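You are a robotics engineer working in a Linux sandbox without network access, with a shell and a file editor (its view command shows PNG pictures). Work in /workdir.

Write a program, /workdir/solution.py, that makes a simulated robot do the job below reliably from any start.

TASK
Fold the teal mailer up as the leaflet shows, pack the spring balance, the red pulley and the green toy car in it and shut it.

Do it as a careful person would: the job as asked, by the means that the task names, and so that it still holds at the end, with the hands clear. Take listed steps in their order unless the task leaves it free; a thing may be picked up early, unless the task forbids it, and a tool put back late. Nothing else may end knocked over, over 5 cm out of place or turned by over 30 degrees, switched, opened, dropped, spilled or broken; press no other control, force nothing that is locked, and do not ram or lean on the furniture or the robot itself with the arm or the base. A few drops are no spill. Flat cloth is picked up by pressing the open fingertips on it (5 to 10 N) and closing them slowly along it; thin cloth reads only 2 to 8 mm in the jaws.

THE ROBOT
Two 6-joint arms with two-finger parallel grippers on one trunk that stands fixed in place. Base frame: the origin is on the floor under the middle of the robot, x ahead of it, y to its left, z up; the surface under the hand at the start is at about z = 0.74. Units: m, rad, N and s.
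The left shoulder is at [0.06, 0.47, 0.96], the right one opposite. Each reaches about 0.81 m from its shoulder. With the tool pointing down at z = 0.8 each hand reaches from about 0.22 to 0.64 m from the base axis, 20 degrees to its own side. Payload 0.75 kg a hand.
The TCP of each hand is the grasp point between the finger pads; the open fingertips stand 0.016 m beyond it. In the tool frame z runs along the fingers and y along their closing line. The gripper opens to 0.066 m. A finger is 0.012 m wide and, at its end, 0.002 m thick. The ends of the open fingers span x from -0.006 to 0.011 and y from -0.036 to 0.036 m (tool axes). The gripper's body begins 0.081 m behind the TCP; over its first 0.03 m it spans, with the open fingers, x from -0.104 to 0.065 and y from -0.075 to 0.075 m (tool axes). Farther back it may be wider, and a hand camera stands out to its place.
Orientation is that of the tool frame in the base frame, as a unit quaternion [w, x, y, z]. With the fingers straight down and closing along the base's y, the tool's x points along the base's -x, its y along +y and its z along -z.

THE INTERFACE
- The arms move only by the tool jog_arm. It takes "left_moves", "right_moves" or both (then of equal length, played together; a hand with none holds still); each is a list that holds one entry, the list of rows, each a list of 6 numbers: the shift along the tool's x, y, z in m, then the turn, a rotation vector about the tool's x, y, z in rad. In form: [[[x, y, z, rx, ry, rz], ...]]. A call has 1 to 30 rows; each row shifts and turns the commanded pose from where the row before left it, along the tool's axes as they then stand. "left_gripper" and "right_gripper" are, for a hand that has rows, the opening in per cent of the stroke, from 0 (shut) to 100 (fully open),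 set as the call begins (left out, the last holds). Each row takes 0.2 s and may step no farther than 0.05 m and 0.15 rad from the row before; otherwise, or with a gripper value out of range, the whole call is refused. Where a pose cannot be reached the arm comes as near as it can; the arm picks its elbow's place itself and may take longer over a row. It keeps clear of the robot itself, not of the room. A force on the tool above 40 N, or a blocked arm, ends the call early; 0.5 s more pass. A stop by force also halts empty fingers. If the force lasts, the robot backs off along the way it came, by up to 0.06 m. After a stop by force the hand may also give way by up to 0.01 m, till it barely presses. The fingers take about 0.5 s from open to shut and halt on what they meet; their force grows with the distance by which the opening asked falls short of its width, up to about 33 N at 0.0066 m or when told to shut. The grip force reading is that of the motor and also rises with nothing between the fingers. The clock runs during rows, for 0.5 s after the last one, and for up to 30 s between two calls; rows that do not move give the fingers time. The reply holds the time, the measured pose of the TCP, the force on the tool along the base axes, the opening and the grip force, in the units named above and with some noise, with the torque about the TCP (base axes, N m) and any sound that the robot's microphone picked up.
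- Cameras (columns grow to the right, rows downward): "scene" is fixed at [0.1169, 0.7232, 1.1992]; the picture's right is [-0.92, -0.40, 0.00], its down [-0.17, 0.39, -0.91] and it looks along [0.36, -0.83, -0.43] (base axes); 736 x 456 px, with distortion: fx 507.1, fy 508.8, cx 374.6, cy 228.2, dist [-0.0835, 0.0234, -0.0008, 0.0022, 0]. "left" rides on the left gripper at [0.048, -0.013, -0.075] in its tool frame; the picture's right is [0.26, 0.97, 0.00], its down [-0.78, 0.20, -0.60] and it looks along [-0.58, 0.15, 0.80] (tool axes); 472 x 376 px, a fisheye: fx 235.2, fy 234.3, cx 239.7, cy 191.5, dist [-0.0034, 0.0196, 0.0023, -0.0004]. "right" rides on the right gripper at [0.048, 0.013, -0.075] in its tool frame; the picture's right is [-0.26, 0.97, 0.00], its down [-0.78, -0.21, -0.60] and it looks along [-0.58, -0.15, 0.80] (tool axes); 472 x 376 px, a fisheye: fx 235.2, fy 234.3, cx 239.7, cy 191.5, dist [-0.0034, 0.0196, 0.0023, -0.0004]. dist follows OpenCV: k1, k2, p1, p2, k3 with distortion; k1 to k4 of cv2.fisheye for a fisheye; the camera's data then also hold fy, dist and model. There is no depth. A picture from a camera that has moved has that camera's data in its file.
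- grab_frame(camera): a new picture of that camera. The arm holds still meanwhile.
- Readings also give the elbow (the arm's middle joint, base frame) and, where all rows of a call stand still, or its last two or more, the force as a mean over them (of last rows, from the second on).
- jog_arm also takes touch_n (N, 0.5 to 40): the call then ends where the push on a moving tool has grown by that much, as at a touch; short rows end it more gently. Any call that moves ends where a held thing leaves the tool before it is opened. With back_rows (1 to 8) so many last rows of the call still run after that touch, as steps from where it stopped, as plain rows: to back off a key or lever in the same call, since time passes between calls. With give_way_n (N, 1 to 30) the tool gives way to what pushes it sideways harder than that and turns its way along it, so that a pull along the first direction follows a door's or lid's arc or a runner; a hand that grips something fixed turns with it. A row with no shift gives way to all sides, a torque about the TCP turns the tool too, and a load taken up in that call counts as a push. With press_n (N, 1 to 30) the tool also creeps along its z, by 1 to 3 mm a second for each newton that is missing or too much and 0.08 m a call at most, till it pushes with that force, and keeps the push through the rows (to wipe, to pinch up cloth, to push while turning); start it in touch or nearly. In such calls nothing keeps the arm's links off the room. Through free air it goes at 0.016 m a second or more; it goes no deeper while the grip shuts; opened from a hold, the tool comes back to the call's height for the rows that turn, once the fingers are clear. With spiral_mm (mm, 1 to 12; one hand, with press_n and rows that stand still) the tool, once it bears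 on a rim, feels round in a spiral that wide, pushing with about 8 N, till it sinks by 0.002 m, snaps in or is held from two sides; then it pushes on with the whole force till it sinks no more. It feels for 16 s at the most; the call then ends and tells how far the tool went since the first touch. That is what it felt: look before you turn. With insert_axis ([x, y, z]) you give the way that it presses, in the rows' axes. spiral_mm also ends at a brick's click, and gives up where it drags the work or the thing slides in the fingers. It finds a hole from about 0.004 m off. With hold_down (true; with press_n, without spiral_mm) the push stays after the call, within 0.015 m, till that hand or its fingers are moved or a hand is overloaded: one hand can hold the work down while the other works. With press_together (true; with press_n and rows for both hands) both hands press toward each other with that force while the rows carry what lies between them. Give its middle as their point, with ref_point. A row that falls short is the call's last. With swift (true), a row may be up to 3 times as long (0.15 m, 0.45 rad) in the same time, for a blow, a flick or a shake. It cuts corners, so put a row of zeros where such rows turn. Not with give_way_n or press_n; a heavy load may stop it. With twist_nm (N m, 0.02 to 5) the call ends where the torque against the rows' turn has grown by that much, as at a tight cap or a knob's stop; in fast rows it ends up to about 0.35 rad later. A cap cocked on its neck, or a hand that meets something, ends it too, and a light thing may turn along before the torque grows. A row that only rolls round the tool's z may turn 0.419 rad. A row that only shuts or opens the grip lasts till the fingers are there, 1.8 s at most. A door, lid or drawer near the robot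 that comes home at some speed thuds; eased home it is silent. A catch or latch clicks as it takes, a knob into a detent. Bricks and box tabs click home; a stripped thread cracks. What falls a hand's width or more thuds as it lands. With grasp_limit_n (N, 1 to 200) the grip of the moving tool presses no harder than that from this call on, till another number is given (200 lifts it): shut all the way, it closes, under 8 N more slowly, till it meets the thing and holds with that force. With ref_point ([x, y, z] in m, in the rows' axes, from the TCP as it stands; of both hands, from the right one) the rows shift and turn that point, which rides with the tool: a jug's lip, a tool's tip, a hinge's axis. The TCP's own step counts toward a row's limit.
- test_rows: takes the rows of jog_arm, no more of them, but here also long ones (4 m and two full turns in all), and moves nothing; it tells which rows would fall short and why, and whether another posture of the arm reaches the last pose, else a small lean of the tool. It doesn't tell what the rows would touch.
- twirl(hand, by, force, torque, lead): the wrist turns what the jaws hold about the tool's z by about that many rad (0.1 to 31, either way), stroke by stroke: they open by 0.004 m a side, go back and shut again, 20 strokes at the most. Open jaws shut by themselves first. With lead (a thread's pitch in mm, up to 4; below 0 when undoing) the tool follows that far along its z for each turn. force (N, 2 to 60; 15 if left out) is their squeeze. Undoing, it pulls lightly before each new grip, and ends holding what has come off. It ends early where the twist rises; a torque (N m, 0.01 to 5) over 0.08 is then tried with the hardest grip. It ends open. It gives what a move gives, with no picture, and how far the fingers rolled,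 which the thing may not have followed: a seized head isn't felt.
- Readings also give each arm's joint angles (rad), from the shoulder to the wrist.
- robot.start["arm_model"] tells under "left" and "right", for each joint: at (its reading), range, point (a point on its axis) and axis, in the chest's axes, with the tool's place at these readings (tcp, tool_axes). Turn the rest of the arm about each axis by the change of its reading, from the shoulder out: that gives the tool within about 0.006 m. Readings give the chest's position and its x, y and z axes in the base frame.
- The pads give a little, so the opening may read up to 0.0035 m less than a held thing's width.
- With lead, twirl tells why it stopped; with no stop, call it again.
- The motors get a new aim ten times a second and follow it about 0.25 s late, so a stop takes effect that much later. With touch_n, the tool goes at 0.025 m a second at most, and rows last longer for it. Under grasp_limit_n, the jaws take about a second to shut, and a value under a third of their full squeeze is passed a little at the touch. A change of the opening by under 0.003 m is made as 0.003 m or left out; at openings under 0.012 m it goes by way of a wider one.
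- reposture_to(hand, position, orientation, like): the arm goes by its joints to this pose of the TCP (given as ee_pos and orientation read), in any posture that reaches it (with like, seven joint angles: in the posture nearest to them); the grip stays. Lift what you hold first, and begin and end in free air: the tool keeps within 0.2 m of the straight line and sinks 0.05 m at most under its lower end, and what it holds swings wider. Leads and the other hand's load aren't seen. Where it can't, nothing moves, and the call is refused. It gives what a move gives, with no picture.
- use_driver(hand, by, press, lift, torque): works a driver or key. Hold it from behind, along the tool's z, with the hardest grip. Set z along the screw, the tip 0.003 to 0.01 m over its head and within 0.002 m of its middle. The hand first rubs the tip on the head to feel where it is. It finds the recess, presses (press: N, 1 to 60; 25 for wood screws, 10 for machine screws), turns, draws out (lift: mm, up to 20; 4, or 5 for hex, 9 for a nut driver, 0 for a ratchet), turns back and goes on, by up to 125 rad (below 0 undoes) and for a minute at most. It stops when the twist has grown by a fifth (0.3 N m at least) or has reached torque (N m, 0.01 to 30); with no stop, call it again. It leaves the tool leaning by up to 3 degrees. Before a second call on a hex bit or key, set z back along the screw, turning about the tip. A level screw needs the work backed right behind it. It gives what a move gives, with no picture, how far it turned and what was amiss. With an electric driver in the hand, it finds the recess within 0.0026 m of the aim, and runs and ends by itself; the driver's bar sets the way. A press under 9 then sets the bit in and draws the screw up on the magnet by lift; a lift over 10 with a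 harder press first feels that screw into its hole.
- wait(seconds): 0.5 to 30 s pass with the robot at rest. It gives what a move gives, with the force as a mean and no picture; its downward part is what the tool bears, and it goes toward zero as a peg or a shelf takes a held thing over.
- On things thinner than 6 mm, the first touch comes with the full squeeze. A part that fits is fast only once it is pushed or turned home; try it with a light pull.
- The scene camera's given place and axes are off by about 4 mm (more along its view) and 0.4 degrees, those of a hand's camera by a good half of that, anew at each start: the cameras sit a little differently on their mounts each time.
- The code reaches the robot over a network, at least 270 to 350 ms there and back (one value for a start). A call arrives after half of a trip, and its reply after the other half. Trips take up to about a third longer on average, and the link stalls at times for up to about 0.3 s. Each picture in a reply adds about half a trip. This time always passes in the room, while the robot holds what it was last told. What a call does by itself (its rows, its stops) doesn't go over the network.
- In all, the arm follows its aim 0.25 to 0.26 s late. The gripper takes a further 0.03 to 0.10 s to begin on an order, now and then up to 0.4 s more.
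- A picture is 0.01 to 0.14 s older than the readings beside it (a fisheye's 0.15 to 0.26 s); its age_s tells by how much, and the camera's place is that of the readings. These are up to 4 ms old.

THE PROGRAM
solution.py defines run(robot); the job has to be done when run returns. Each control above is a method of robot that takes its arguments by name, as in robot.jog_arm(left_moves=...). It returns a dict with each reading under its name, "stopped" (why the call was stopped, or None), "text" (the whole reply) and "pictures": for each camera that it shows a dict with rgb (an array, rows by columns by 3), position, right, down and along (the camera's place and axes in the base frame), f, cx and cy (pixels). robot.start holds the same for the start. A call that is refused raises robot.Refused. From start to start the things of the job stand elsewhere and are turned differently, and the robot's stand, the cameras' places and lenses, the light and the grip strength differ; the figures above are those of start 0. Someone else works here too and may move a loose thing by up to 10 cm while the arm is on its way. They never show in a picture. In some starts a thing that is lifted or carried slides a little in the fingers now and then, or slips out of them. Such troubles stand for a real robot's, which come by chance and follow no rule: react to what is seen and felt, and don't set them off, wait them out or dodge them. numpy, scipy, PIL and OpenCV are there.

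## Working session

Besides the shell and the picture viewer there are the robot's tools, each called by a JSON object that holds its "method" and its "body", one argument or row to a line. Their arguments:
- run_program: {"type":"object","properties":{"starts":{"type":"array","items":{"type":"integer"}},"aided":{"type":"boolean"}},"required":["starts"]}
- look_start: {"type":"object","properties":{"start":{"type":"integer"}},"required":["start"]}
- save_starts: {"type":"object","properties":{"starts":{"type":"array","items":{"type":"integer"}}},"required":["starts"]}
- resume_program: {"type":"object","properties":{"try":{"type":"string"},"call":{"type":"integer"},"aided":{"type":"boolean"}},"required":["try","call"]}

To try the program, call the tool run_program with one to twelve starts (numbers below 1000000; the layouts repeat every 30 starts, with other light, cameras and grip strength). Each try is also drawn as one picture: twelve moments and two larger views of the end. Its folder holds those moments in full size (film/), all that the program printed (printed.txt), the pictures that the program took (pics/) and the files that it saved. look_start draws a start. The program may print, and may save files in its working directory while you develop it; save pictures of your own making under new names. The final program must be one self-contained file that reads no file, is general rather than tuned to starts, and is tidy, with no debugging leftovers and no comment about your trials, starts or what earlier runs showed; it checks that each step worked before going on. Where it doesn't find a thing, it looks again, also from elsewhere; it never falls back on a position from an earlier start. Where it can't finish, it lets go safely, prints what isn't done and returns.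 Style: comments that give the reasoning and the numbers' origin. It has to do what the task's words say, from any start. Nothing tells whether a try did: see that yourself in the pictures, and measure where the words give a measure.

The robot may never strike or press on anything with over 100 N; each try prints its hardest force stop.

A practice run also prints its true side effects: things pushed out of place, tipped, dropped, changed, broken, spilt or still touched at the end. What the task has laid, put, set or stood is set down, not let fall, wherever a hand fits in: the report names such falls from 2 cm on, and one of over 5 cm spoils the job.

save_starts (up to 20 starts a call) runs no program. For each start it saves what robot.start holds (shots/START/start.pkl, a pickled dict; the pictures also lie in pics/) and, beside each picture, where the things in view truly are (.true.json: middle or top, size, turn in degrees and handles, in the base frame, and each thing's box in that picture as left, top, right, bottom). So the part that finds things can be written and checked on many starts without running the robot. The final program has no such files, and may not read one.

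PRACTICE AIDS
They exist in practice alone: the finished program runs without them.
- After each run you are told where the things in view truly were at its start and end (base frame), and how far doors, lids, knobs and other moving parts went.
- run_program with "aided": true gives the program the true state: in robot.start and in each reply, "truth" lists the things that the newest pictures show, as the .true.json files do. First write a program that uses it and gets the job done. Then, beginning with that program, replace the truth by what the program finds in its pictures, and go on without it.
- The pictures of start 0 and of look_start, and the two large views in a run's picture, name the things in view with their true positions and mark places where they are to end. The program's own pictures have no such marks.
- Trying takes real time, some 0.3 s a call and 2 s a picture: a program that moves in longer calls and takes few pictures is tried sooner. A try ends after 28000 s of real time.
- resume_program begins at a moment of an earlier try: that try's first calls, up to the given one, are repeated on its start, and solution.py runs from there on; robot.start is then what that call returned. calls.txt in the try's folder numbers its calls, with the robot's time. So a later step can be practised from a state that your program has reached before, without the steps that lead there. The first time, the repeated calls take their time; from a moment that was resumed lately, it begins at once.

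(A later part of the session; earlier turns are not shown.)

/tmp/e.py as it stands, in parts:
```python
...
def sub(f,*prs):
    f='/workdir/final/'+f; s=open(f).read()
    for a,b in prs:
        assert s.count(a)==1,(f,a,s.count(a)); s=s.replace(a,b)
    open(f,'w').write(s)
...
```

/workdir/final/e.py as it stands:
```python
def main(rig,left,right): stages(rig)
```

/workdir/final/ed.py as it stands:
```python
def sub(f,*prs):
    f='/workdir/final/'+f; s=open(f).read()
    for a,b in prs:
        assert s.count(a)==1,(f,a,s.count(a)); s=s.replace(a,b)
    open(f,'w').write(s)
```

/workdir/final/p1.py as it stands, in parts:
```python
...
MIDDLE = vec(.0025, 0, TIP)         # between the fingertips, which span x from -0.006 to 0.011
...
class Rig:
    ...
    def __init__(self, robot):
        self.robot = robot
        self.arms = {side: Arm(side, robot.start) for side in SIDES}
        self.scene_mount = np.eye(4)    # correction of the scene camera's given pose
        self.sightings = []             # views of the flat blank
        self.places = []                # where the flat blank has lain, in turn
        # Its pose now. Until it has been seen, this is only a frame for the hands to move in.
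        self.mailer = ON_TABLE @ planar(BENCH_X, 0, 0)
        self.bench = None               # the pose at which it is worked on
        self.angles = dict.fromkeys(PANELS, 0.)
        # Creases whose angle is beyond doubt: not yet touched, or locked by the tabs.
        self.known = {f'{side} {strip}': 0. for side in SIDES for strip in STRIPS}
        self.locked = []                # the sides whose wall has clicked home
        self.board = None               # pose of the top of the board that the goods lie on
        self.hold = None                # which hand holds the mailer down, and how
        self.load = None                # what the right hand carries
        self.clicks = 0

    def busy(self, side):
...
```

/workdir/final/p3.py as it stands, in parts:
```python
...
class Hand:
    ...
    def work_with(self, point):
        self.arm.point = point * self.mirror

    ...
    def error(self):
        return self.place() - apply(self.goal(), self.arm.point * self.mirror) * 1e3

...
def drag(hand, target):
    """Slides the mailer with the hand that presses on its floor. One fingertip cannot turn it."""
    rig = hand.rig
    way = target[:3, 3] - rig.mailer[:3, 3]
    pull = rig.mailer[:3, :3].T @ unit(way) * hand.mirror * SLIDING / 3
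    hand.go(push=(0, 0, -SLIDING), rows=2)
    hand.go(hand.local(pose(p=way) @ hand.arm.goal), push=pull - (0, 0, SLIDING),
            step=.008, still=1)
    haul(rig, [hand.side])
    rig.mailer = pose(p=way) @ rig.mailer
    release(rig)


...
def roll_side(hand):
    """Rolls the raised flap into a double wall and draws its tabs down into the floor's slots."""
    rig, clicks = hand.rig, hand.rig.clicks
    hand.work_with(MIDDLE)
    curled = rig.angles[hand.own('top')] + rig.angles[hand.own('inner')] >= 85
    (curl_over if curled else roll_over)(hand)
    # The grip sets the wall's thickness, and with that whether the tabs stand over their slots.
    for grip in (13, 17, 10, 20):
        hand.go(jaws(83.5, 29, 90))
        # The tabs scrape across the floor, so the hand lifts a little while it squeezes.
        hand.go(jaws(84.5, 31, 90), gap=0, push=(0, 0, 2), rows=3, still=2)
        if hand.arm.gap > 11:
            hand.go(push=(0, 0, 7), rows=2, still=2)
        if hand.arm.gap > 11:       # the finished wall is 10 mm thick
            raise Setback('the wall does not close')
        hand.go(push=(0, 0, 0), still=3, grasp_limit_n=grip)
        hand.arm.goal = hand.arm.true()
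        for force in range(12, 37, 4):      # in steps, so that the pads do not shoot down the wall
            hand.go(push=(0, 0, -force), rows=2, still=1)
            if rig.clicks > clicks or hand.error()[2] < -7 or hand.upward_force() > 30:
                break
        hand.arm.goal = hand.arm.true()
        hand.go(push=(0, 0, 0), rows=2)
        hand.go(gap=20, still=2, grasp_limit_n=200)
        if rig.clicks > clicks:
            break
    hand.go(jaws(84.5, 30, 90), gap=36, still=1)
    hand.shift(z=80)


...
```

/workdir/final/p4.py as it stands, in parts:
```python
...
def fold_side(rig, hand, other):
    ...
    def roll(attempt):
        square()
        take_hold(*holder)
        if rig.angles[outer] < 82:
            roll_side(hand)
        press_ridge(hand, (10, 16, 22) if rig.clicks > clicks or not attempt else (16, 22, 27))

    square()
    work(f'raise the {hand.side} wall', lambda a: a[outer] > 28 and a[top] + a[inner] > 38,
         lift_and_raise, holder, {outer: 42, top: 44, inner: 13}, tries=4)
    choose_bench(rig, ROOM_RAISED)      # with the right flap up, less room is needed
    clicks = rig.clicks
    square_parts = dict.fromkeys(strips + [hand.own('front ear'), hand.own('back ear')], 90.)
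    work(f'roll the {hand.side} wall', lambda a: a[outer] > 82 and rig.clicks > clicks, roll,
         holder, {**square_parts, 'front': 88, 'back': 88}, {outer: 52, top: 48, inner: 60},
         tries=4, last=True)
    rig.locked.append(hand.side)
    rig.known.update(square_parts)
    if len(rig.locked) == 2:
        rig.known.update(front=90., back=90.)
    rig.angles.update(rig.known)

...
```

```bash
cd /workdir && grep -h "heard" runs/06[0-8]*/out.txt | sed -E 's/^[0-9]+ +//' | sort | uniq -c; python3 - <<'EOF'
exec(open('/workdir/final/ed.py').read())
sub('p1.py',('''        self.clicks = 0
''','''        self.clicks = 0                 # heard since a side wall last began to be rolled
'''))
sub('p3.py',
('''    rig, clicks = hand.rig, hand.rig.clicks
    hand.work_with(MIDDLE)
''','''    rig = hand.rig
    rig.clicks = 0
    hand.work_with(MIDDLE)
'''),
('''            if rig.clicks > clicks or hand.error()''','''            if rig.clicks or hand.error()'''),
('''        if rig.clicks > clicks:
''','''        if rig.clicks:
'''))
sub('p4.py',
('''if rig.clicks > clicks or not attempt''','''if rig.clicks or not attempt'''),
('''    clicks = rig.clicks
''',''),
('''a[outer] > 82 and rig.clicks > clicks, roll,''','''a[outer] > 82 and rig.clicks, roll,'''))
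EOF
python3 final/lint.py | grep -v 'unused local'; grep -n "clicks" final/p*.py; python3 final/mk.py e.py
```

```text
     49 ! heard: click, click
unused globals {'run', 'name'}
stored never read set()
final/p1.py:340:        self.clicks = 0                 # heard since a side wall last began to be rolled
final/p1.py:351:        self.clicks += sum(line.count('click') for line in lines if line.startswith('heard'))
final/p3.py:624:    rig.clicks = 0
final/p3.py:641:            if rig.clicks or hand.error()[2] < -7 or hand.upward_force() > 30:
final/p3.py:646:        if rig.clicks:
final/p4.py:326:        press_ridge(hand, (10, 16, 22) if rig.clicks or not attempt else (16, 22, 27))
final/p4.py:333:    work(f'roll the {hand.side} wall', lambda a: a[outer] > 82 and rig.clicks, roll,
```

{"method": "run_program", "body": {
  "starts": [44,28,22,32,34,35,37,39,43,47],
  "aided": true
}}

```text
start 44: the program ran to its end; ended at 1838 s after 884 calls; force stops 0; side effects: none; picture: runs/069_start44/film.png
truly, at the start (base frame, m): teal mailer middle [0.307, 0.131, 0.741], turned -95.0 degrees; spring balance middle [0.464, -0.215, 0.77], turned -24.0 degrees; teal mailer inside top [0.311, 0.131, 0.743], turned -95.0 degrees; red pulley middle [0.49, -0.151, 0.77], turned -24.0 degrees; green toy car middle [0.433, -0.278, 0.774], turned -24.0 degrees; green car front left wheel middle [0.459, -0.279, 0.768], turned to 0.0 degrees (shut 0.0, open 360.0); teal mailer back wall middle [0.391, 0.123, 0.741], turned to -0.0 degrees (shut 90.0, open 0.0); green car rear left wheel middle [0.417, -0.26, 0.768], turned to 0.0 degrees (shut 0.0, open 360.0); teal mailer lid middle [0.472, 0.116, 0.741], turned to -0.0 degrees (shut 90.0, open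 0.0); teal mailer left back ear middle [0.399, 0.232, 0.741], turned to 0.0 degrees (shut 90.0, open 0.0); teal mailer left lid wing middle [0.481, 0.214, 0.741], turned to 0.0 degrees (shut 90.0, open 0.0); goods board middle [0.461, -0.214, 0.754], turned -24.0 degrees; teal mailer right back ear middle [0.379, 0.015, 0.741], turned to 0.0 degrees (shut 90.0, open 0.0); teal mailer left outer wall middle [0.318, 0.249, 0.741], turned to -0.0 degrees (shut 90.0, open 0.0); teal mailer right lid wing middle [0.464, 0.018, 0.741], turned to 0.0 degrees (shut 90.0, open 0.0); teal mailer left wall top middle [0.321, 0.281, 0.741], turned to 0.0 degrees (shut 90.0, open 0.0)
truly, at the end (base frame, m): teal mailer left wall top middle [0.351, 0.171, 0.801], turned to 88.1 degrees (shut 90.0, open 0.0); teal mailer right wall top middle [0.351, 0.001, 0.801], turned to 88.3 degrees (shut 90.0, open 0.0); teal mailer left lid wing middle [0.352, 0.162, 0.777], turned to 92.3 degrees (shut 90.0, open 0.0); teal mailer left outer wall middle [0.351, 0.174, 0.771], turned to 89.5 degrees (shut 90.0, open 0.0); teal mailer left inner wall middle [0.351, 0.167, 0.772], turned to 91.2 degrees (shut 90.0, open 0.0); teal mailer right lid wing middle [0.352, 0.009, 0.777], turned to 89.0 degrees (shut 90.0, open 0.0); teal mailer right outer wall middle [0.351, -0.003, 0.771], turned to 89.5 degrees (shut 90.0, open 0.0); teal mailer right inner wall middle [0.351, 0.005, 0.772], turned to 91.0 degrees (shut 90.0, open 0.0); teal mailer lid middle [0.351, 0.086, 0.798], turned to 91.2 degrees (shut 90.0, open 0.0); teal mailer back wall middle [0.404, 0.086, 0.771], turned to 91.3 degrees (shut 90.0, open 0.0); teal mailer front wall middle [0.297, 0.086, 0.771], turned to 89.1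 degrees (shut 90.0, open 0.0); goods board middle [0.461, -0.214, 0.754], turned -24.0 degrees; mailer leaflet middle [0.774, 0.18, 0.873], turned -78.0 degrees
truly, parts that move: green car front left wheel turns from 0 (shut) to 360 (open) degrees: 0 at the start, 0 to 14 on the way, 14 at the end; teal mailer back wall turns from 90 (shut) to 0 (open) degrees: -0 at the start, -0.1 to 91.3 on the way, 91.3 at the end; green car rear left wheel turns from 0 (shut) to 360 (open) degrees: 0 at the start, 0 to 16 on the way, 16 at the end; teal mailer lid turns from 90 (shut) to 0 (open) degrees: -0 at the start, -63.4 to 91.3 on the way, 91.2 at the end; teal mailer left back ear turns from 90 (shut) to 0 (open) degrees: 0 at the start, -28.4 to 148.6 on the way, 89.5 at the end; teal mailer left lid wing turns from 90 (shut) to 0 (open) degrees: 0 at the start, -0.6 to 155.1 on the way, 92.3 at the end; teal mailer right back ear turns from 90 (shut) to 0 (open) degrees: 0 at the start, -10.2 to 144.9 on the way, 89.5 at the end; teal mailer left outer wall turns from 90 (shut) to 0 (open) degrees: -0 at the start, -0 to 90.7 on the way, 89.5 at the end
Once more: lift the right flap
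Once more: lift the right flap
Once more: lift the right flap
The goods are packed and the lid is seen shut, at 91 degrees.

start 28: the program ran to its end; ended at 1748 s after 812 calls; force stops 0; side effects: none; picture: runs/069_start28/film.png
truly, at the start (base frame, m): teal mailer middle [0.313, 0.167, 0.741], turned -76.0 degrees; spring balance middle [0.47, -0.251, 0.77], turned 32.0 degrees; teal mailer inside top [0.317, 0.168, 0.743], turned -76.0 degrees; red pulley middle [0.431, -0.193, 0.77], turned 32.0 degrees; green toy car middle [0.505, -0.312, 0.774], turned 32.0 degrees; green car rear left wheel middle [0.481, -0.315, 0.768], turned to 0.0 degrees (shut 0.0, open 360.0); goods board middle [0.468, -0.253, 0.754], turned 32.0 degrees; teal mailer right outer wall middle [0.341, 0.052, 0.741], turned to -0.0 degrees (shut 90.0, open 0.0); teal mailer right wall top middle [0.349, 0.02, 0.741], turned to 0.0 degrees (shut 90.0, open 0.0); teal mailer right back ear middle [0.419, 0.081, 0.741], turned to 0.0 degrees (shut 90.0, open 0.0); teal mailer right front ear middle [0.259, 0.042, 0.741], turned to -0.0 degrees (shut 90.0, open 0.0); teal mailer right inner wall middle [0.357, -0.011, 0.741], turned to 0.0 degrees (shut 90.0, open 0.0); teal mailer back wall middle [0.395, 0.186, 0.741], turned to -0.0 degrees (shut 90.0, open 0.0); teal mailer front wall middle [0.233, 0.147, 0.741], turned to 0.0 degrees (shut 90.0, open 0.0); teal mailer right lid wing middle [0.498, 0.11, 0.741], turned to 0.0 degrees (shut 90.0, open 0.0); teal mailer lid middle [0.474, 0.206, 0.741], turned to -0.0 degrees (shut 90.0, open 0.0)
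truly, at the end (base frame, m): teal mailer left wall top middle [0.35, 0.161, 0.801], turned to 89.7 degrees (shut 90.0, open 0.0); teal mailer right wall top middle [0.352, -0.009, 0.801], turned to 88.9 degrees (shut 90.0, open 0.0); teal mailer left lid wing middle [0.351, 0.152, 0.777], turned to 92.2 degrees (shut 90.0, open 0.0); teal mailer left outer wall middle [0.35, 0.165, 0.771], turned to 89.5 degrees (shut 90.0, open 0.0); teal mailer left inner wall middle [0.351, 0.158, 0.772], turned to 89.6 degrees (shut 90.0, open 0.0); teal mailer right lid wing middle [0.353, -0.001, 0.777], turned to 89.0 degrees (shut 90.0, open 0.0); teal mailer right outer wall middle [0.352, -0.012, 0.771], turned to 89.5 degrees (shut 90.0, open 0.0); teal mailer right inner wall middle [0.352, -0.005, 0.772], turned to 90.4 degrees (shut 90.0, open 0.0); teal mailer lid middle [0.352, 0.076, 0.798], turned to 91.3 degrees (shut 90.0, open 0.0); teal mailer back wall middle [0.405, 0.077, 0.771], turned to 91.2 degrees (shut 90.0, open 0.0); teal mailer front wall middle [0.297, 0.076, 0.771], turned to 89.2 degrees (shut 90.0, open 0.0); goods board middle [0.468, -0.253, 0.754], turned 32.0 degrees
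truly, parts that move: green car rear left wheel turns from 0 (shut) to 360 (open) degrees: 0 at the start, -36.1 to 0 on the way, -36.1 at the end; teal mailer right outer wall turns from 90 (shut) to 0 (open) degrees: -0 at the start, -7.1 to 92.3 on the way, 89.5 at the end; teal mailer right wall top turns from 90 (shut) to 0 (open) degrees: 0 at the start, -0.4 to 90.2 on the way, 88.9 at the end; teal mailer right back ear turns from 90 (shut) to 0 (open) degrees: 0 at the start, -8.5 to 145.5 on the way, 89.5 at the end; teal mailer right front ear turns from 90 (shut) to 0 (open) degrees: -0 at the start, -7.9 to 139 on the way, 89.5 at the end; teal mailer right inner wall turns from 90 (shut) to 0 (open) degrees: 0 at the start, 0 to 111.1 on the way, 90.4 at the end; teal mailer back wall turns from 90 (shut) to 0 (open) degrees: -0 at the start, -0.2 to 91.3 on the way, 91.2 at the end; teal mailer front wall turns from 90 (shut) to 0 (open) degrees: 0 at the start, 0 to 140.3 on the way, 89.2 at the end
The goods are packed and the lid is seen shut, at 92 degrees.

start 22: the program ran to its end; ended at 1726 s after 780 calls; force stops 0; side effects: none; picture: runs/069_start22/film.png
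truly, at the start (base frame, m): teal mailer middle [0.327, 0.147, 0.741], turned -75.0 degrees; spring balance middle [0.498, -0.235, 0.77], turned -35.0 degrees; teal mailer inside top [0.331, 0.148, 0.743], turned -75.0 degrees; red pulley middle [0.536, -0.176, 0.77], turned -35.0 degrees; green toy car middle [0.456, -0.291, 0.774], turned -35.0 degrees; teal mailer right outer wall middle [0.358, 0.033, 0.741], turned to -0.0 degrees (shut 90.0, open 0.0); teal mailer right front ear middle [0.276, 0.02, 0.741], turned to -0.0 degrees (shut 90.0, open 0.0); teal mailer right wall top middle [0.367, 0.001, 0.741], turned to 0.0 degrees (shut 90.0, open 0.0); teal mailer front wall middle [0.247, 0.125, 0.741], turned to 0.0 degrees (shut 90.0, open 0.0); teal mailer right back ear middle [0.435, 0.063, 0.741], turned to 0.0 degrees (shut 90.0, open 0.0); teal mailer back wall middle [0.408, 0.169, 0.741], turned to -0.0 degrees (shut 90.0, open 0.0); teal mailer right inner wall middle [0.375, -0.03, 0.741], turned to 0.0 degrees (shut 90.0, open 0.0); green car rear left wheel middle [0.443, -0.27, 0.768], turned to 0.0 degrees (shut 0.0, open 360.0); teal mailer left outer wall middle [0.296, 0.26, 0.741], turned to -0.0 degrees (shut 90.0, open 0.0); teal mailer right lid wing middle [0.513, 0.095, 0.741], turned to 0.0 degrees (shut 90.0, open 0.0); teal mailer lid middle [0.487, 0.19, 0.741], turned to -0.0 degrees (shut 90.0, open 0.0)
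truly, at the end (base frame, m): teal mailer left wall top middle [0.346, 0.155, 0.801], turned to 89.1 degrees (shut 90.0, open 0.0); teal mailer right wall top middle [0.356, -0.015, 0.801], turned to 87.8 degrees (shut 90.0, open 0.0); teal mailer left lid wing middle [0.347, 0.146, 0.777], turned to 92.6 degrees (shut 90.0, open 0.0); teal mailer left outer wall middle [0.346, 0.158, 0.771], turned to 89.5 degrees (shut 90.0, open 0.0); teal mailer left inner wall middle [0.346, 0.151, 0.772], turned to 90.2 degrees (shut 90.0, open 0.0); teal mailer right lid wing middle [0.357, -0.007, 0.777], turned to 89.0 degrees (shut 90.0, open 0.0); teal mailer right outer wall middle [0.357, -0.018, 0.771], turned to 89.5 degrees (shut 90.0, open 0.0); teal mailer right inner wall middle [0.356, -0.011, 0.772], turned to 91.5 degrees (shut 90.0, open 0.0); teal mailer lid middle [0.352, 0.07, 0.798], turned to 91.4 degrees (shut 90.0, open 0.0); teal mailer back wall middle [0.404, 0.073, 0.771], turned to 91.1 degrees (shut 90.0, open 0.0); teal mailer tuck flap middle [0.3, 0.067, 0.77], turned to 88.2 degrees (shut 90.0, open 0.0); teal mailer front wall middle [0.297, 0.067, 0.771], turned to 89.3 degrees (shut 90.0, open 0.0); goods board middle [0.496, -0.233, 0.754], turned -35.0 degrees; mailer leaflet middle [0.772, 0.068, 0.873], turned -87.0 degrees
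truly, parts that move: teal mailer right outer wall turns from 90 (shut) to 0 (open) degrees: -0 at the start, -7.8 to 91.8 on the way, 89.5 at the end; teal mailer right front ear turns from 90 (shut) to 0 (open) degrees: -0 at the start, -11.2 to 143.6 on the way, 89.5 at the end; teal mailer right wall top turns from 90 (shut) to 0 (open) degrees: 0 at the start, -0.4 to 90.9 on the way, 87.8 at the end; teal mailer front wall turns from 90 (shut) to 0 (open) degrees: 0 at the start, 0 to 141.8 on the way, 89.3 at the end; teal mailer right back ear turns from 90 (shut) to 0 (open) degrees: 0 at the start, -7.1 to 148.1 on the way, 89.5 at the end; teal mailer back wall turns from 90 (shut) to 0 (open) degrees: -0 at the start, -0.1 to 91.3 on the way, 91.1 at the end; teal mailer right inner wall turns from 90 (shut) to 0 (open) degrees: 0 at the start, 0 to 111.2 on the way, 91.5 at the end; green car rear left wheel turns from 0 (shut) to 360 (open) degrees: 0 at the start, -28.6 to 38.3 on the way, -28.6 at the end
The goods are packed and the lid is seen shut, at 92 degrees.

start 32: the program ran to its end; ended at 1810 s after 815 calls; force stops 0; side effects: none; picture: runs/069_start32/film.png
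truly, at the start (base frame, m): teal mailer middle [0.366, 0.119, 0.741], turned -63.0 degrees; spring balance middle [0.463, -0.251, 0.77], turned -119.0 degrees; teal mailer inside top [0.37, 0.121, 0.743], turned -63.0 degrees; red pulley middle [0.525, -0.283, 0.77], turned -119.0 degrees; green toy car middle [0.403, -0.215, 0.774], turned -119.0 degrees; green car front right wheel middle [0.383, -0.231, 0.768], turned to 0.0 degrees (shut 0.0, open 360.0); green car rear right wheel middle [0.405, -0.191, 0.768], turned to 0.0 degrees (shut 0.0, open 360.0); teal mailer front wall middle [0.293, 0.081, 0.741], turned to 0.0 degrees (shut 90.0, open 0.0); goods board middle [0.464, -0.249, 0.754], turned -119.0 degrees; teal mailer left outer wall middle [0.312, 0.224, 0.741], turned to -0.0 degrees (shut 90.0, open 0.0); teal mailer left front ear middle [0.243, 0.178, 0.741], turned to -0.0 degrees (shut 90.0, open 0.0); teal mailer back wall middle [0.441, 0.158, 0.741], turned to -0.0 degrees (shut 90.0, open 0.0); teal mailer right front ear middle [0.344, -0.015, 0.741], turned to -0.0 degrees (shut 90.0, open 0.0); teal mailer right outer wall middle [0.421, 0.015, 0.741], turned to -0.0 degrees (shut 90.0, open 0.0); teal mailer left wall top middle [0.297, 0.253, 0.741], turned to 0.0 degrees (shut 90.0, open 0.0); teal mailer left back ear middle [0.389, 0.254, 0.741], turned to 0.0 degrees (shut 90.0, open 0.0)
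truly, at the end (base frame, m): teal mailer left wall top middle [0.349, 0.153, 0.801], turned to 85.9 degrees (shut 90.0, open 0.0); teal mailer right wall top middle [0.358, -0.017, 0.801], turned to 88.4 degrees (shut 90.0, open 0.0); teal mailer left lid wing middle [0.351, 0.144, 0.777], turned to 92.2 degrees (shut 90.0, open 0.0); teal mailer left outer wall middle [0.349, 0.156, 0.771], turned to 89.5 degrees (shut 90.0, open 0.0); teal mailer left inner wall middle [0.35, 0.149, 0.772], turned to 93.4 degrees (shut 90.0, open 0.0); teal mailer right lid wing middle [0.358, -0.009, 0.777], turned to 89.0 degrees (shut 90.0, open 0.0); teal mailer lid middle [0.354, 0.068, 0.798], turned to 91.5 degrees (shut 90.0, open 0.0); teal mailer right outer wall middle [0.358, -0.02, 0.771], turned to 89.5 degrees (shut 90.0, open 0.0); teal mailer right inner wall middle [0.358, -0.013, 0.772], turned to 90.9 degrees (shut 90.0, open 0.0); teal mailer back wall middle [0.407, 0.071, 0.771], turned to 91.1 degrees (shut 90.0, open 0.0); teal mailer front wall middle [0.299, 0.065, 0.771], turned to 89.4 degrees (shut 90.0, open 0.0); goods board middle [0.464, -0.249, 0.754], turned -119.0 degrees; mailer leaflet middle [0.779, 0.04, 0.873], turned -104.0 degrees
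truly, parts that move: green car front right wheel turns from 0 (shut) to 360 (open) degrees: 0 at the start, -0.9 to 99.6 on the way, 99.6 at the end; green car rear right wheel turns from 0 (shut) to 360 (open) degrees: 0 at the start, 0 to 109.3 on the way, 109.3 at the end; teal mailer front wall turns from 90 (shut) to 0 (open) degrees: 0 at the start, 0 to 141.3 on the way, 89.4 at the end; teal mailer left outer wall turns from 90 (shut) to 0 (open) degrees: -0 at the start, -0 to 90.5 on the way, 89.5 at the end; teal mailer left front ear turns from 90 (shut) to 0 (open) degrees: -0 at the start, -29.7 to 144.6 on the way, 89.5 at the end; teal mailer back wall turns from 90 (shut) to 0 (open) degrees: -0 at the start, -0 to 91.3 on the way, 91.1 at the end; teal mailer right front ear turns from 90 (shut) to 0 (open) degrees: -0 at the start, -10.1 to 144.2 on the way, 89.5 at the end; teal mailer right outer wall turns from 90 (shut) to 0 (open) degrees: -0 at the start, -6.5 to 91.8 on the way, 89.5 at the end
The goods are packed and the lid is seen shut, at 92 degrees.

start 34: the program ran to its end; ended at 1547 s after 704 calls; force stops 0; side effects: kit car was dropped, not set down; green toy car was let fall 9 cm into its place; picture: runs/069_start34/film.png
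truly, at the start (base frame, m): teal mailer middle [0.355, 0.019, 0.741], turned -88.0 degrees; spring balance middle [0.48, -0.301, 0.77], turned -132.0 degrees; teal mailer inside top [0.359, 0.019, 0.743], turned -88.0 degrees; red pulley middle [0.533, -0.346, 0.77], turned -132.0 degrees; green toy car middle [0.429, -0.253, 0.774], turned -132.0 degrees; green car front right wheel middle [0.406, -0.263, 0.768], turned to 0.0 degrees (shut 0.0, open 360.0); goods board middle [0.481, -0.299, 0.754], turned -132.0 degrees; teal mailer left outer wall middle [0.351, 0.137, 0.741], turned to -0.0 degrees (shut 90.0, open 0.0); teal mailer front wall middle [0.272, 0.016, 0.741], turned to 0.0 degrees (shut 90.0, open 0.0); teal mailer back wall middle [0.439, 0.023, 0.741], turned to -0.0 degrees (shut 90.0, open 0.0); teal mailer left front ear middle [0.269, 0.125, 0.741], turned to -0.0 degrees (shut 90.0, open 0.0); teal mailer left back ear middle [0.433, 0.131, 0.741], turned to 0.0 degrees (shut 90.0, open 0.0); teal mailer left wall top middle [0.349, 0.17, 0.741], turned to 0.0 degrees (shut 90.0, open 0.0); green car rear right wheel middle [0.436, -0.229, 0.768], turned to 0.0 degrees (shut 0.0, open 360.0); teal mailer left inner wall middle [0.348, 0.202, 0.741], turned to 0.0 degrees (shut 90.0, open 0.0); teal mailer right outer wall middle [0.36, -0.099, 0.741], turned to -0.0 degrees (shut 90.0, open 0.0)
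truly, at the end (base frame, m): teal mailer middle [0.353, 0.062, 0.741], turned -91.0 degrees; spring balance middle [0.48, -0.301, 0.77], turned -132.0 degrees; teal mailer inside top [0.357, 0.062, 0.743], turned -91.0 degrees; red pulley middle [0.533, -0.346, 0.77], turned -132.0 degrees; green toy car middle [0.289, -0.127, 0.747], turned 149.0 degrees; teal mailer left lid wing middle [0.418, 0.138, 0.857], turned to 90.5 degrees (shut 90.0, open 0.0); teal mailer right lid wing middle [0.414, -0.015, 0.857], turned to 93.7 degrees (shut 90.0, open 0.0); teal mailer tuck flap middle [0.456, 0.06, 0.916], turned to 41.5 degrees (shut 90.0, open 0.0); teal mailer right wall top middle [0.351, -0.023, 0.801], turned to 88.7 degrees (shut 90.0, open 0.0); teal mailer left wall top middle [0.355, 0.147, 0.801], turned to 89.3 degrees (shut 90.0, open 0.0); teal mailer lid middle [0.434, 0.06, 0.846], turned to -29.5 degrees (shut 90.0, open 0.0); teal mailer right outer wall middle [0.351, -0.026, 0.771], turned to 89.5 degrees (shut 90.0, open 0.0); teal mailer left outer wall middle [0.355, 0.151, 0.771], turned to 89.5 degrees (shut 90.0, open 0.0); teal mailer right inner wall middle [0.351, -0.019, 0.772], turned to 90.6 degrees (shut 90.0, open 0.0); teal mailer left inner wall middle [0.355, 0.144, 0.772], turned to 90.0 degrees (shut 90.0, open 0.0); teal mailer left front ear middle [0.325, 0.148, 0.77], turned to 89.5 degrees (shut 90.0, open 0.0)
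truly, parts that move: green car front right wheel turns from 0 (shut) to 360 (open) degrees: 0 at the start, -368 to 0 on the way, -368 at the end; teal mailer left outer wall turns from 90 (shut) to 0 (open) degrees: -0 at the start, -0 to 90.5 on the way, 89.5 at the end; teal mailer front wall turns from 90 (shut) to 0 (open) degrees: 0 at the start, 0 to 141.6 on the way, 89.6 at the end; teal mailer back wall turns from 90 (shut) to 0 (open) degrees: -0 at the start, -0 to 90.1 on the way, 89.2 at the end; teal mailer left front ear turns from 90 (shut) to 0 (open) degrees: -0 at the start, -30 to 144.2 on the way, 89.5 at the end; teal mailer left back ear turns from 90 (shut) to 0 (open) degrees: 0 at the start, -29.4 to 147.3 on the way, 89.5 at the end; teal mailer left wall top turns from 90 (shut) to 0 (open) degrees: 0 at the start, -0.8 to 98.4 on the way, 89.3 at the end; green car rear right wheel turns from 0 (shut) to 360 (open) degrees: 0 at the start, -12.9 to 0 on the way, -1.8 at the end
Setback (green toy car): it slipped out
Beginning afresh: the green toy car is not to be seen
Beginning afresh: the green toy car is not to be seen
Stopped: the green toy car is not to be seen. Not done: pack the goods; shut the lid

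start 35: the program ran to its end; ended at 1727 s after 810 calls; force stops 0; side effects: none; picture: runs/069_start35/film.png
truly, at the start (base frame, m): teal mailer middle [0.409, 0.173, 0.741], turned -78.0 degrees; spring balance middle [0.548, -0.241, 0.77], turned 135.0 degrees; teal mailer inside top [0.413, 0.174, 0.743], turned -78.0 degrees; red pulley middle [0.501, -0.292, 0.77], turned 135.0 degrees; green toy car middle [0.6, -0.193, 0.774], turned 135.0 degrees; goods board middle [0.55, -0.243, 0.754], turned 135.0 degrees; teal mailer right front ear middle [0.352, 0.05, 0.741], turned to -0.0 degrees (shut 90.0, open 0.0); teal mailer front wall middle [0.328, 0.156, 0.741], turned to 0.0 degrees (shut 90.0, open 0.0); teal mailer right outer wall middle [0.434, 0.057, 0.741], turned to -0.0 degrees (shut 90.0, open 0.0); teal mailer right wall top middle [0.441, 0.025, 0.741], turned to 0.0 degrees (shut 90.0, open 0.0); teal mailer right inner wall middle [0.448, -0.006, 0.741], turned to 0.0 degrees (shut 90.0, open 0.0); teal mailer left front ear middle [0.307, 0.262, 0.741], turned to -0.0 degrees (shut 90.0, open 0.0); teal mailer right back ear middle [0.512, 0.084, 0.741], turned to 0.0 degrees (shut 90.0, open 0.0); teal mailer back wall middle [0.491, 0.19, 0.741], turned to -0.0 degrees (shut 90.0, open 0.0); teal mailer left outer wall middle [0.385, 0.288, 0.741], turned to -0.0 degrees (shut 90.0, open 0.0); teal mailer left wall top middle [0.378, 0.32, 0.741], turned to 0.0 degrees (shut 90.0, open 0.0)
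truly, at the end (base frame, m): teal mailer left wall top middle [0.353, 0.155, 0.801], turned to 88.6 degrees (shut 90.0, open 0.0); teal mailer right wall top middle [0.352, -0.016, 0.801], turned to 88.5 degrees (shut 90.0, open 0.0); teal mailer left lid wing middle [0.354, 0.147, 0.777], turned to 89.2 degrees (shut 90.0, open 0.0); teal mailer right lid wing middle [0.353, -0.007, 0.777], turned to 91.5 degrees (shut 90.0, open 0.0); teal mailer left outer wall middle [0.353, 0.158, 0.771], turned to 89.5 degrees (shut 90.0, open 0.0); teal mailer right outer wall middle [0.352, -0.019, 0.771], turned to 89.5 degrees (shut 90.0, open 0.0); teal mailer left inner wall middle [0.353, 0.151, 0.772], turned to 90.7 degrees (shut 90.0, open 0.0); teal mailer right inner wall middle [0.352, -0.012, 0.772], turned to 90.8 degrees (shut 90.0, open 0.0); teal mailer lid middle [0.353, 0.07, 0.798], turned to 91.2 degrees (shut 90.0, open 0.0); teal mailer back wall middle [0.406, 0.069, 0.771], turned to 91.3 degrees (shut 90.0, open 0.0); teal mailer tuck flap middle [0.301, 0.07, 0.77], turned to 88.3 degrees (shut 90.0, open 0.0); teal mailer front wall middle [0.298, 0.07, 0.771], turned to 89.1 degrees (shut 90.0, open 0.0); goods board middle [0.55, -0.243, 0.754], turned 135.0 degrees
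truly, parts that move: teal mailer right front ear turns from 90 (shut) to 0 (open) degrees: -0 at the start, -9.8 to 139.4 on the way, 89.5 at the end; teal mailer front wall turns from 90 (shut) to 0 (open) degrees: 0 at the start, -0.1 to 141.1 on the way, 89.1 at the end; teal mailer right outer wall turns from 90 (shut) to 0 (open) degrees: -0 at the start, -6.4 to 92.1 on the way, 89.5 at the end; teal mailer right wall top turns from 90 (shut) to 0 (open) degrees: 0 at the start, -0.4 to 89.9 on the way, 88.5 at the end; teal mailer right inner wall turns from 90 (shut) to 0 (open) degrees: 0 at the start, 0 to 111.1 on the way, 90.8 at the end; teal mailer left front ear turns from 90 (shut) to 0 (open) degrees: -0 at the start, -29.7 to 147.3 on the way, 89.5 at the end; teal mailer right back ear turns from 90 (shut) to 0 (open) degrees: 0 at the start, -7.9 to 145.3 on the way, 90 at the end; teal mailer back wall turns from 90 (shut) to 0 (open) degrees: -0 at the start, -0 to 91.3 on the way, 91.3 at the end
Setback (green toy car): out of reach
The goods are packed and the lid is seen shut, at 92 degrees.

start 37: the program ran to its end; ended at 1994 s after 947 calls; force stops 2, the hardest at 40 N; side effects: none; picture: runs/069_start37/film.png
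truly, at the start (base frame, m): teal mailer middle [0.337, 0.187, 0.741], turned -73.0 degrees; spring balance middle [0.419, -0.317, 0.77], turned 125.0 degrees; teal mailer inside top [0.341, 0.188, 0.743], turned -73.0 degrees; red pulley middle [0.363, -0.359, 0.77], turned 125.0 degrees; green toy car middle [0.478, -0.279, 0.774], turned 125.0 degrees; goods board middle [0.421, -0.319, 0.754], turned 125.0 degrees; teal mailer right front ear middle [0.291, 0.059, 0.741], turned to -0.0 degrees (shut 90.0, open 0.0); teal mailer front wall middle [0.258, 0.162, 0.741], turned to 0.0 degrees (shut 90.0, open 0.0); teal mailer right inner wall middle [0.391, 0.012, 0.741], turned to 0.0 degrees (shut 90.0, open 0.0); teal mailer right outer wall middle [0.372, 0.074, 0.741], turned to -0.0 degrees (shut 90.0, open 0.0); teal mailer right wall top middle [0.382, 0.043, 0.741], turned to 0.0 degrees (shut 90.0, open 0.0); teal mailer right back ear middle [0.448, 0.107, 0.741], turned to 0.0 degrees (shut 90.0, open 0.0); teal mailer left front ear middle [0.227, 0.267, 0.741], turned to -0.0 degrees (shut 90.0, open 0.0); teal mailer back wall middle [0.417, 0.212, 0.741], turned to -0.0 degrees (shut 90.0, open 0.0); teal mailer left outer wall middle [0.303, 0.3, 0.741], turned to -0.0 degrees (shut 90.0, open 0.0); teal mailer left wall top middle [0.293, 0.331, 0.741], turned to 0.0 degrees (shut 90.0, open 0.0)
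truly, at the end (base frame, m): teal mailer left wall top middle [0.355, 0.164, 0.801], turned to 88.8 degrees (shut 90.0, open 0.0); teal mailer right wall top middle [0.35, -0.007, 0.801], turned to 88.4 degrees (shut 90.0, open 0.0); teal mailer left lid wing middle [0.356, 0.155, 0.777], turned to 91.5 degrees (shut 90.0, open 0.0); teal mailer left outer wall middle [0.356, 0.167, 0.771], turned to 89.5 degrees (shut 90.0, open 0.0); teal mailer left inner wall middle [0.355, 0.16, 0.772], turned to 90.5 degrees (shut 90.0, open 0.0); teal mailer right lid wing middle [0.352, 0.002, 0.777], turned to 91.8 degrees (shut 90.0, open 0.0); teal mailer right outer wall middle [0.35, -0.01, 0.771], turned to 89.5 degrees (shut 90.0, open 0.0); teal mailer right inner wall middle [0.35, -0.003, 0.772], turned to 90.9 degrees (shut 90.0, open 0.0); teal mailer lid middle [0.353, 0.078, 0.798], turned to 91.5 degrees (shut 90.0, open 0.0); teal mailer back wall middle [0.406, 0.077, 0.771], turned to 91.0 degrees (shut 90.0, open 0.0); teal mailer front wall middle [0.299, 0.08, 0.771], turned to 89.4 degrees (shut 90.0, open 0.0); goods board middle [0.415, -0.323, 0.754], turned 126.0 degrees; mailer leaflet middle [0.73, 0.067, 0.873], turned -107.0 degrees
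truly, parts that move: teal mailer right front ear turns from 90 (shut) to 0 (open) degrees: -0 at the start, -10.7 to 146 on the way, 89.5 at the end; teal mailer front wall turns from 90 (shut) to 0 (open) degrees: 0 at the start, 0 to 141.6 on the way, 89.4 at the end; teal mailer right inner wall turns from 90 (shut) to 0 (open) degrees: 0 at the start, 0 to 110.8 on the way, 90.9 at the end; teal mailer right outer wall turns from 90 (shut) to 0 (open) degrees: -0 at the start, -3.7 to 91.9 on the way, 89.5 at the end; teal mailer right wall top turns from 90 (shut) to 0 (open) degrees: 0 at the start, -0.4 to 92.5 on the way, 88.4 at the end; teal mailer right back ear turns from 90 (shut) to 0 (open) degrees: 0 at the start, -9.6 to 141.7 on the way, 89.5 at the end; teal mailer left front ear turns from 90 (shut) to 0 (open) degrees: -0 at the start, -29.8 to 145.1 on the way, 89.5 at the end; teal mailer back wall turns from 90 (shut) to 0 (open) degrees: -0 at the start, -0 to 140.8 on the way, 91 at the end
Setback (raise the front wall): stopped in row 1 (left hand): the force on the tool passed its limit at 40 N (the readings are from after the stop); the commanded pose is now the measured one
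Once more: raise the front wall
Setback (raise the front wall): stopped in row 2 (left hand): the force on the tool passed its limit at 40 N (the readings are from after the stop); the commanded pose is now the measured one
Once more: raise the front wall
Once more: lift the right flap
Setback (raise the left wall): the finger met the edge of the flap
Once more: raise the left wall
The goods are packed and the lid is seen shut, at 87 degrees.

start 39: the program ran to its end; ended at 1751 s after 809 calls; force stops 0; side effects: none; picture: runs/069_start39/film.png
truly, at the start (base frame, m): teal mailer middle [0.358, 0.17, 0.741], turned -107.0 degrees; spring balance middle [0.381, -0.272, 0.77], turned -32.0 degrees; teal mailer inside top [0.362, 0.168, 0.743], turned -107.0 degrees; red pulley middle [0.416, -0.211, 0.77], turned -32.0 degrees; green toy car middle [0.342, -0.33, 0.774], turned -32.0 degrees; green car front left wheel middle [0.367, -0.333, 0.768], turned to 0.0 degrees (shut 0.0, open 360.0); green car rear left wheel middle [0.328, -0.309, 0.768], turned to 0.0 degrees (shut 0.0, open 360.0); goods board middle [0.379, -0.27, 0.754], turned -32.0 degrees; teal mailer right outer wall middle [0.325, 0.057, 0.741], turned to -0.0 degrees (shut 90.0, open 0.0); teal mailer front wall middle [0.279, 0.193, 0.741], turned to 0.0 degrees (shut 90.0, open 0.0); teal mailer right front ear middle [0.249, 0.089, 0.741], turned to -0.0 degrees (shut 90.0, open 0.0); teal mailer right wall top middle [0.315, 0.025, 0.741], turned to 0.0 degrees (shut 90.0, open 0.0); teal mailer back wall middle [0.439, 0.146, 0.741], turned to -0.0 degrees (shut 90.0, open 0.0); teal mailer right back ear middle [0.406, 0.042, 0.741], turned to 0.0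 degrees (shut 90.0, open 0.0); teal mailer right inner wall middle [0.306, -0.006, 0.741], turned to 0.0 degrees (shut 90.0, open 0.0); teal mailer left outer wall middle [0.392, 0.283, 0.741], turned to -0.0 degrees (shut 90.0, open 0.0)
truly, at the end (base frame, m): teal mailer left wall top middle [0.347, 0.156, 0.801], turned to 89.3 degrees (shut 90.0, open 0.0); teal mailer right wall top middle [0.349, -0.014, 0.801], turned to 88.7 degrees (shut 90.0, open 0.0); teal mailer left lid wing middle [0.348, 0.147, 0.777], turned to 92.3 degrees (shut 90.0, open 0.0); teal mailer left outer wall middle [0.347, 0.16, 0.771], turned to 89.5 degrees (shut 90.0, open 0.0); teal mailer left inner wall middle [0.347, 0.153, 0.772], turned to 90.0 degrees (shut 90.0, open 0.0); teal mailer right lid wing middle [0.35, -0.006, 0.777], turned to 89.0 degrees (shut 90.0, open 0.0); teal mailer right outer wall middle [0.349, -0.017, 0.771], turned to 89.5 degrees (shut 90.0, open 0.0); teal mailer right inner wall middle [0.349, -0.01, 0.772], turned to 90.6 degrees (shut 90.0, open 0.0); teal mailer lid middle [0.348, 0.071, 0.798], turned to 91.3 degrees (shut 90.0, open 0.0); teal mailer back wall middle [0.401, 0.072, 0.771], turned to 91.2 degrees (shut 90.0, open 0.0); teal mailer front wall middle [0.293, 0.07, 0.771], turned to 89.2 degrees (shut 90.0, open 0.0); goods board middle [0.379, -0.27, 0.754], turned -32.0 degrees; mailer leaflet middle [0.764, 0.072, 0.873], turned -106.0 degrees
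truly, parts that move: green car front left wheel turns from 0 (shut) to 360 (open) degrees: 0 at the start, 0 to 44.7 on the way, 37.9 at the end; green car rear left wheel turns from 0 (shut) to 360 (open) degrees: 0 at the start, 0 to 27.8 on the way, 21 at the end; teal mailer right outer wall turns from 90 (shut) to 0 (open) degrees: -0 at the start, -8.4 to 91.9 on the way, 89.5 at the end; teal mailer front wall turns from 90 (shut) to 0 (open) degrees: 0 at the start, 0 to 140.9 on the way, 89.2 at the end; teal mailer right front ear turns from 90 (shut) to 0 (open) degrees: -0 at the start, -9.2 to 142.7 on the way, 89.5 at the end; teal mailer right wall top turns from 90 (shut) to 0 (open) degrees: 0 at the start, -0.4 to 90.7 on the way, 88.7 at the end; teal mailer back wall turns from 90 (shut) to 0 (open) degrees: -0 at the start, -0.2 to 140.3 on the way, 91.2 at the end; teal mailer right back ear turns from 90 (shut) to 0 (open) degrees: 0 at the start, -8.4 to 146.7 on the way, 89.5 at the end
The goods are packed and the lid is seen shut, at 92 degrees.

start 43: the program ran to its end; ended at 1724 s after 812 calls; force stops 0; side effects: none; picture: runs/069_start43/film.png
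truly, at the start (base frame, m): teal mailer middle [0.275, 0.096, 0.741], turned -124.0 degrees; spring balance middle [0.399, -0.286, 0.77], turned 127.0 degrees; teal mailer inside top [0.278, 0.094, 0.743], turned -124.0 degrees; red pulley middle [0.344, -0.33, 0.77], turned 127.0 degrees; green toy car middle [0.457, -0.247, 0.774], turned 127.0 degrees; teal mailer back wall middle [0.345, 0.049, 0.741], turned to -0.0 degrees (shut 90.0, open 0.0); teal mailer right outer wall middle [0.209, -0.002, 0.741], turned to -0.0 degrees (shut 90.0, open 0.0); goods board middle [0.4, -0.288, 0.754], turned 127.0 degrees; teal mailer right back ear middle [0.283, -0.04, 0.741], turned to 0.0 degrees (shut 90.0, open 0.0); teal mailer front wall middle [0.206, 0.142, 0.741], turned to 0.0 degrees (shut 90.0, open 0.0); teal mailer right wall top middle [0.191, -0.03, 0.741], turned to 0.0 degrees (shut 90.0, open 0.0); teal mailer right front ear middle [0.146, 0.051, 0.741], turned to -0.0 degrees (shut 90.0, open 0.0); teal mailer left outer wall middle [0.341, 0.194, 0.741], turned to -0.0 degrees (shut 90.0, open 0.0); teal mailer left back ear middle [0.404, 0.14, 0.741], turned to 0.0 degrees (shut 90.0, open 0.0); teal mailer lid middle [0.412, 0.004, 0.741], turned to -0.0 degrees (shut 90.0, open 0.0); teal mailer right lid wing middle [0.358, -0.078, 0.741], turned to 0.0 degrees (shut 90.0, open 0.0)
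truly, at the end (base frame, m): teal mailer middle [0.351, 0.075, 0.741], turned -93.0 degrees; teal mailer left wall top middle [0.356, 0.16, 0.801], turned to 88.7 degrees (shut 90.0, open 0.0); teal mailer right wall top middle [0.346, -0.01, 0.801], turned to 89.3 degrees (shut 90.0, open 0.0); teal mailer left lid wing middle [0.357, 0.15, 0.777], turned to 93.4 degrees (shut 90.0, open 0.0); teal mailer left outer wall middle [0.356, 0.163, 0.771], turned to 89.5 degrees (shut 90.0, open 0.0); teal mailer left inner wall middle [0.356, 0.156, 0.772], turned to 90.6 degrees (shut 90.0, open 0.0); teal mailer right lid wing middle [0.348, -0.002, 0.777], turned to 89.0 degrees (shut 90.0, open 0.0); teal mailer left front ear middle [0.326, 0.162, 0.77], turned to 89.5 degrees (shut 90.0, open 0.0); teal mailer right outer wall middle [0.346, -0.014, 0.771], turned to 89.5 degrees (shut 90.0, open 0.0); teal mailer right inner wall middle [0.346, -0.006, 0.772], turned to 90.0 degrees (shut 90.0, open 0.0); teal mailer lid middle [0.352, 0.075, 0.798], turned to 91.4 degrees (shut 90.0, open 0.0); teal mailer back wall middle [0.405, 0.072, 0.771], turned to 91.1 degrees (shut 90.0, open 0.0); teal mailer tuck flap middle [0.3, 0.078, 0.77], turned to 88.1 degrees (shut 90.0, open 0.0); teal mailer front wall middle [0.297, 0.078, 0.771], turned to 89.3 degrees (shut 90.0, open 0.0); goods board middle [0.4, -0.288, 0.754], turned 127.0 degrees; mailer leaflet middle [0.733, 0.098, 0.873], turned -80.0 degrees
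truly, parts that move: teal mailer back wall turns from 90 (shut) to 0 (open) degrees: -0 at the start, -0 to 91.3 on the way, 91.1 at the end; teal mailer right outer wall turns from 90 (shut) to 0 (open) degrees: -0 at the start, -5.5 to 91.8 on the way, 89.5 at the end; teal mailer right back ear turns from 90 (shut) to 0 (open) degrees: 0 at the start, -8.5 to 146.8 on the way, 89.5 at the end; teal mailer front wall turns from 90 (shut) to 0 (open) degrees: 0 at the start, 0 to 141.3 on the way, 89.3 at the end; teal mailer right wall top turns from 90 (shut) to 0 (open) degrees: 0 at the start, -0.5 to 90.6 on the way, 89.3 at the end; teal mailer right front ear turns from 90 (shut) to 0 (open) degrees: -0 at the start, -10.2 to 145 on the way, 89.5 at the end; teal mailer left outer wall turns from 90 (shut) to 0 (open) degrees: -0 at the start, -0 to 90.5 on the way, 89.5 at the end; teal mailer left back ear turns from 90 (shut) to 0 (open) degrees: 0 at the start, -29.7 to 147.8 on the way, 89.5 at the end
Once more: lift the right flap
The goods are packed and the lid is seen shut, at 111 degrees.

start 47: the program ran to its end; ended at 1844 s after 850 calls; force stops 0; side effects: none; picture: runs/069_start47/film.png
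truly, at the start (base frame, m): teal mailer middle [0.307, 0.064, 0.741], turned -108.0 degrees; spring balance middle [0.427, -0.243, 0.77], turned -105.0 degrees; teal mailer inside top [0.311, 0.063, 0.743], turned -108.0 degrees; red pulley middle [0.495, -0.26, 0.77], turned -105.0 degrees; green toy car middle [0.36, -0.222, 0.774], turned -105.0 degrees; green car front right wheel middle [0.344, -0.242, 0.768], turned to 0.0 degrees (shut 0.0, open 360.0); green car rear right wheel middle [0.356, -0.198, 0.768], turned to 0.0 degrees (shut 0.0, open 360.0); goods board middle [0.427, -0.241, 0.754], turned -105.0 degrees; teal mailer front wall middle [0.228, 0.09, 0.741], turned to 0.0 degrees (shut 90.0, open 0.0); teal mailer back wall middle [0.386, 0.038, 0.741], turned to -0.0 degrees (shut 90.0, open 0.0); teal mailer left front ear middle [0.263, 0.193, 0.741], turned to -0.0 degrees (shut 90.0, open 0.0); teal mailer left outer wall middle [0.344, 0.176, 0.741], turned to -0.0 degrees (shut 90.0, open 0.0); teal mailer right front ear middle [0.195, -0.013, 0.741], turned to -0.0 degrees (shut 90.0, open 0.0); teal mailer right outer wall middle [0.27, -0.048, 0.741], turned to -0.0 degrees (shut 90.0, open 0.0); teal mailer right inner wall middle [0.249, -0.11, 0.741], turned to 0.0 degrees (shut 90.0, open 0.0); teal mailer left wall top middle [0.355, 0.207, 0.741], turned to 0.0 degrees (shut 90.0, open 0.0)
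truly, at the end (base frame, m): teal mailer left wall top middle [0.357, 0.161, 0.801], turned to 90.0 degrees (shut 90.0, open 0.0); teal mailer right wall top middle [0.351, -0.01, 0.801], turned to 88.1 degrees (shut 90.0, open 0.0); teal mailer left lid wing middle [0.357, 0.152, 0.777], turned to 92.1 degrees (shut 90.0, open 0.0); teal mailer left outer wall middle [0.357, 0.164, 0.771], turned to 89.5 degrees (shut 90.0, open 0.0); teal mailer right lid wing middle [0.352, -0.001, 0.777], turned to 92.4 degrees (shut 90.0, open 0.0); teal mailer left inner wall middle [0.357, 0.157, 0.772], turned to 89.3 degrees (shut 90.0, open 0.0); teal mailer right outer wall middle [0.351, -0.013, 0.771], turned to 89.5 degrees (shut 90.0, open 0.0); teal mailer right inner wall middle [0.352, -0.006, 0.772], turned to 91.2 degrees (shut 90.0, open 0.0); teal mailer left front ear middle [0.326, 0.162, 0.77], turned to 89.5 degrees (shut 90.0, open 0.0); teal mailer lid middle [0.354, 0.076, 0.798], turned to 91.2 degrees (shut 90.0, open 0.0); teal mailer back wall middle [0.407, 0.074, 0.771], turned to 91.3 degrees (shut 90.0, open 0.0); teal mailer tuck flap middle [0.303, 0.077, 0.77], turned to 88.3 degrees (shut 90.0, open 0.0); teal mailer front wall middle [0.3, 0.077, 0.771], turned to 89.1 degrees (shut 90.0, open 0.0); goods board middle [0.427, -0.241, 0.754], turned -105.0 degrees; mailer leaflet middle [0.783, 0.018, 0.873], turned -80.0 degrees
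truly, parts that move: green car front right wheel turns from 0 (shut) to 360 (open) degrees: 0 at the start, 0 to 107.6 on the way, 107.6 at the end; green car rear right wheel turns from 0 (shut) to 360 (open) degrees: 0 at the start, 0 to 104.7 on the way, 104.7 at the end; teal mailer front wall turns from 90 (shut) to 0 (open) degrees: 0 at the start, 0 to 140.7 on the way, 89.1 at the end; teal mailer back wall turns from 90 (shut) to 0 (open) degrees: -0 at the start, -0 to 91.3 on the way, 91.3 at the end; teal mailer left front ear turns from 90 (shut) to 0 (open) degrees: -0 at the start, -30.8 to 162.6 on the way, 89.5 at the end; teal mailer left outer wall turns from 90 (shut) to 0 (open) degrees: -0 at the start, -0 to 90.6 on the way, 89.5 at the end; teal mailer right front ear turns from 90 (shut) to 0 (open) degrees: -0 at the start, -8.8 to 143.2 on the way, 89.5 at the end; teal mailer right outer wall turns from 90 (shut) to 0 (open) degrees: -0 at the start, -7.2 to 92.2 on the way, 89.5 at the end
The goods are packed and the lid is seen shut, at 92 degrees.
```

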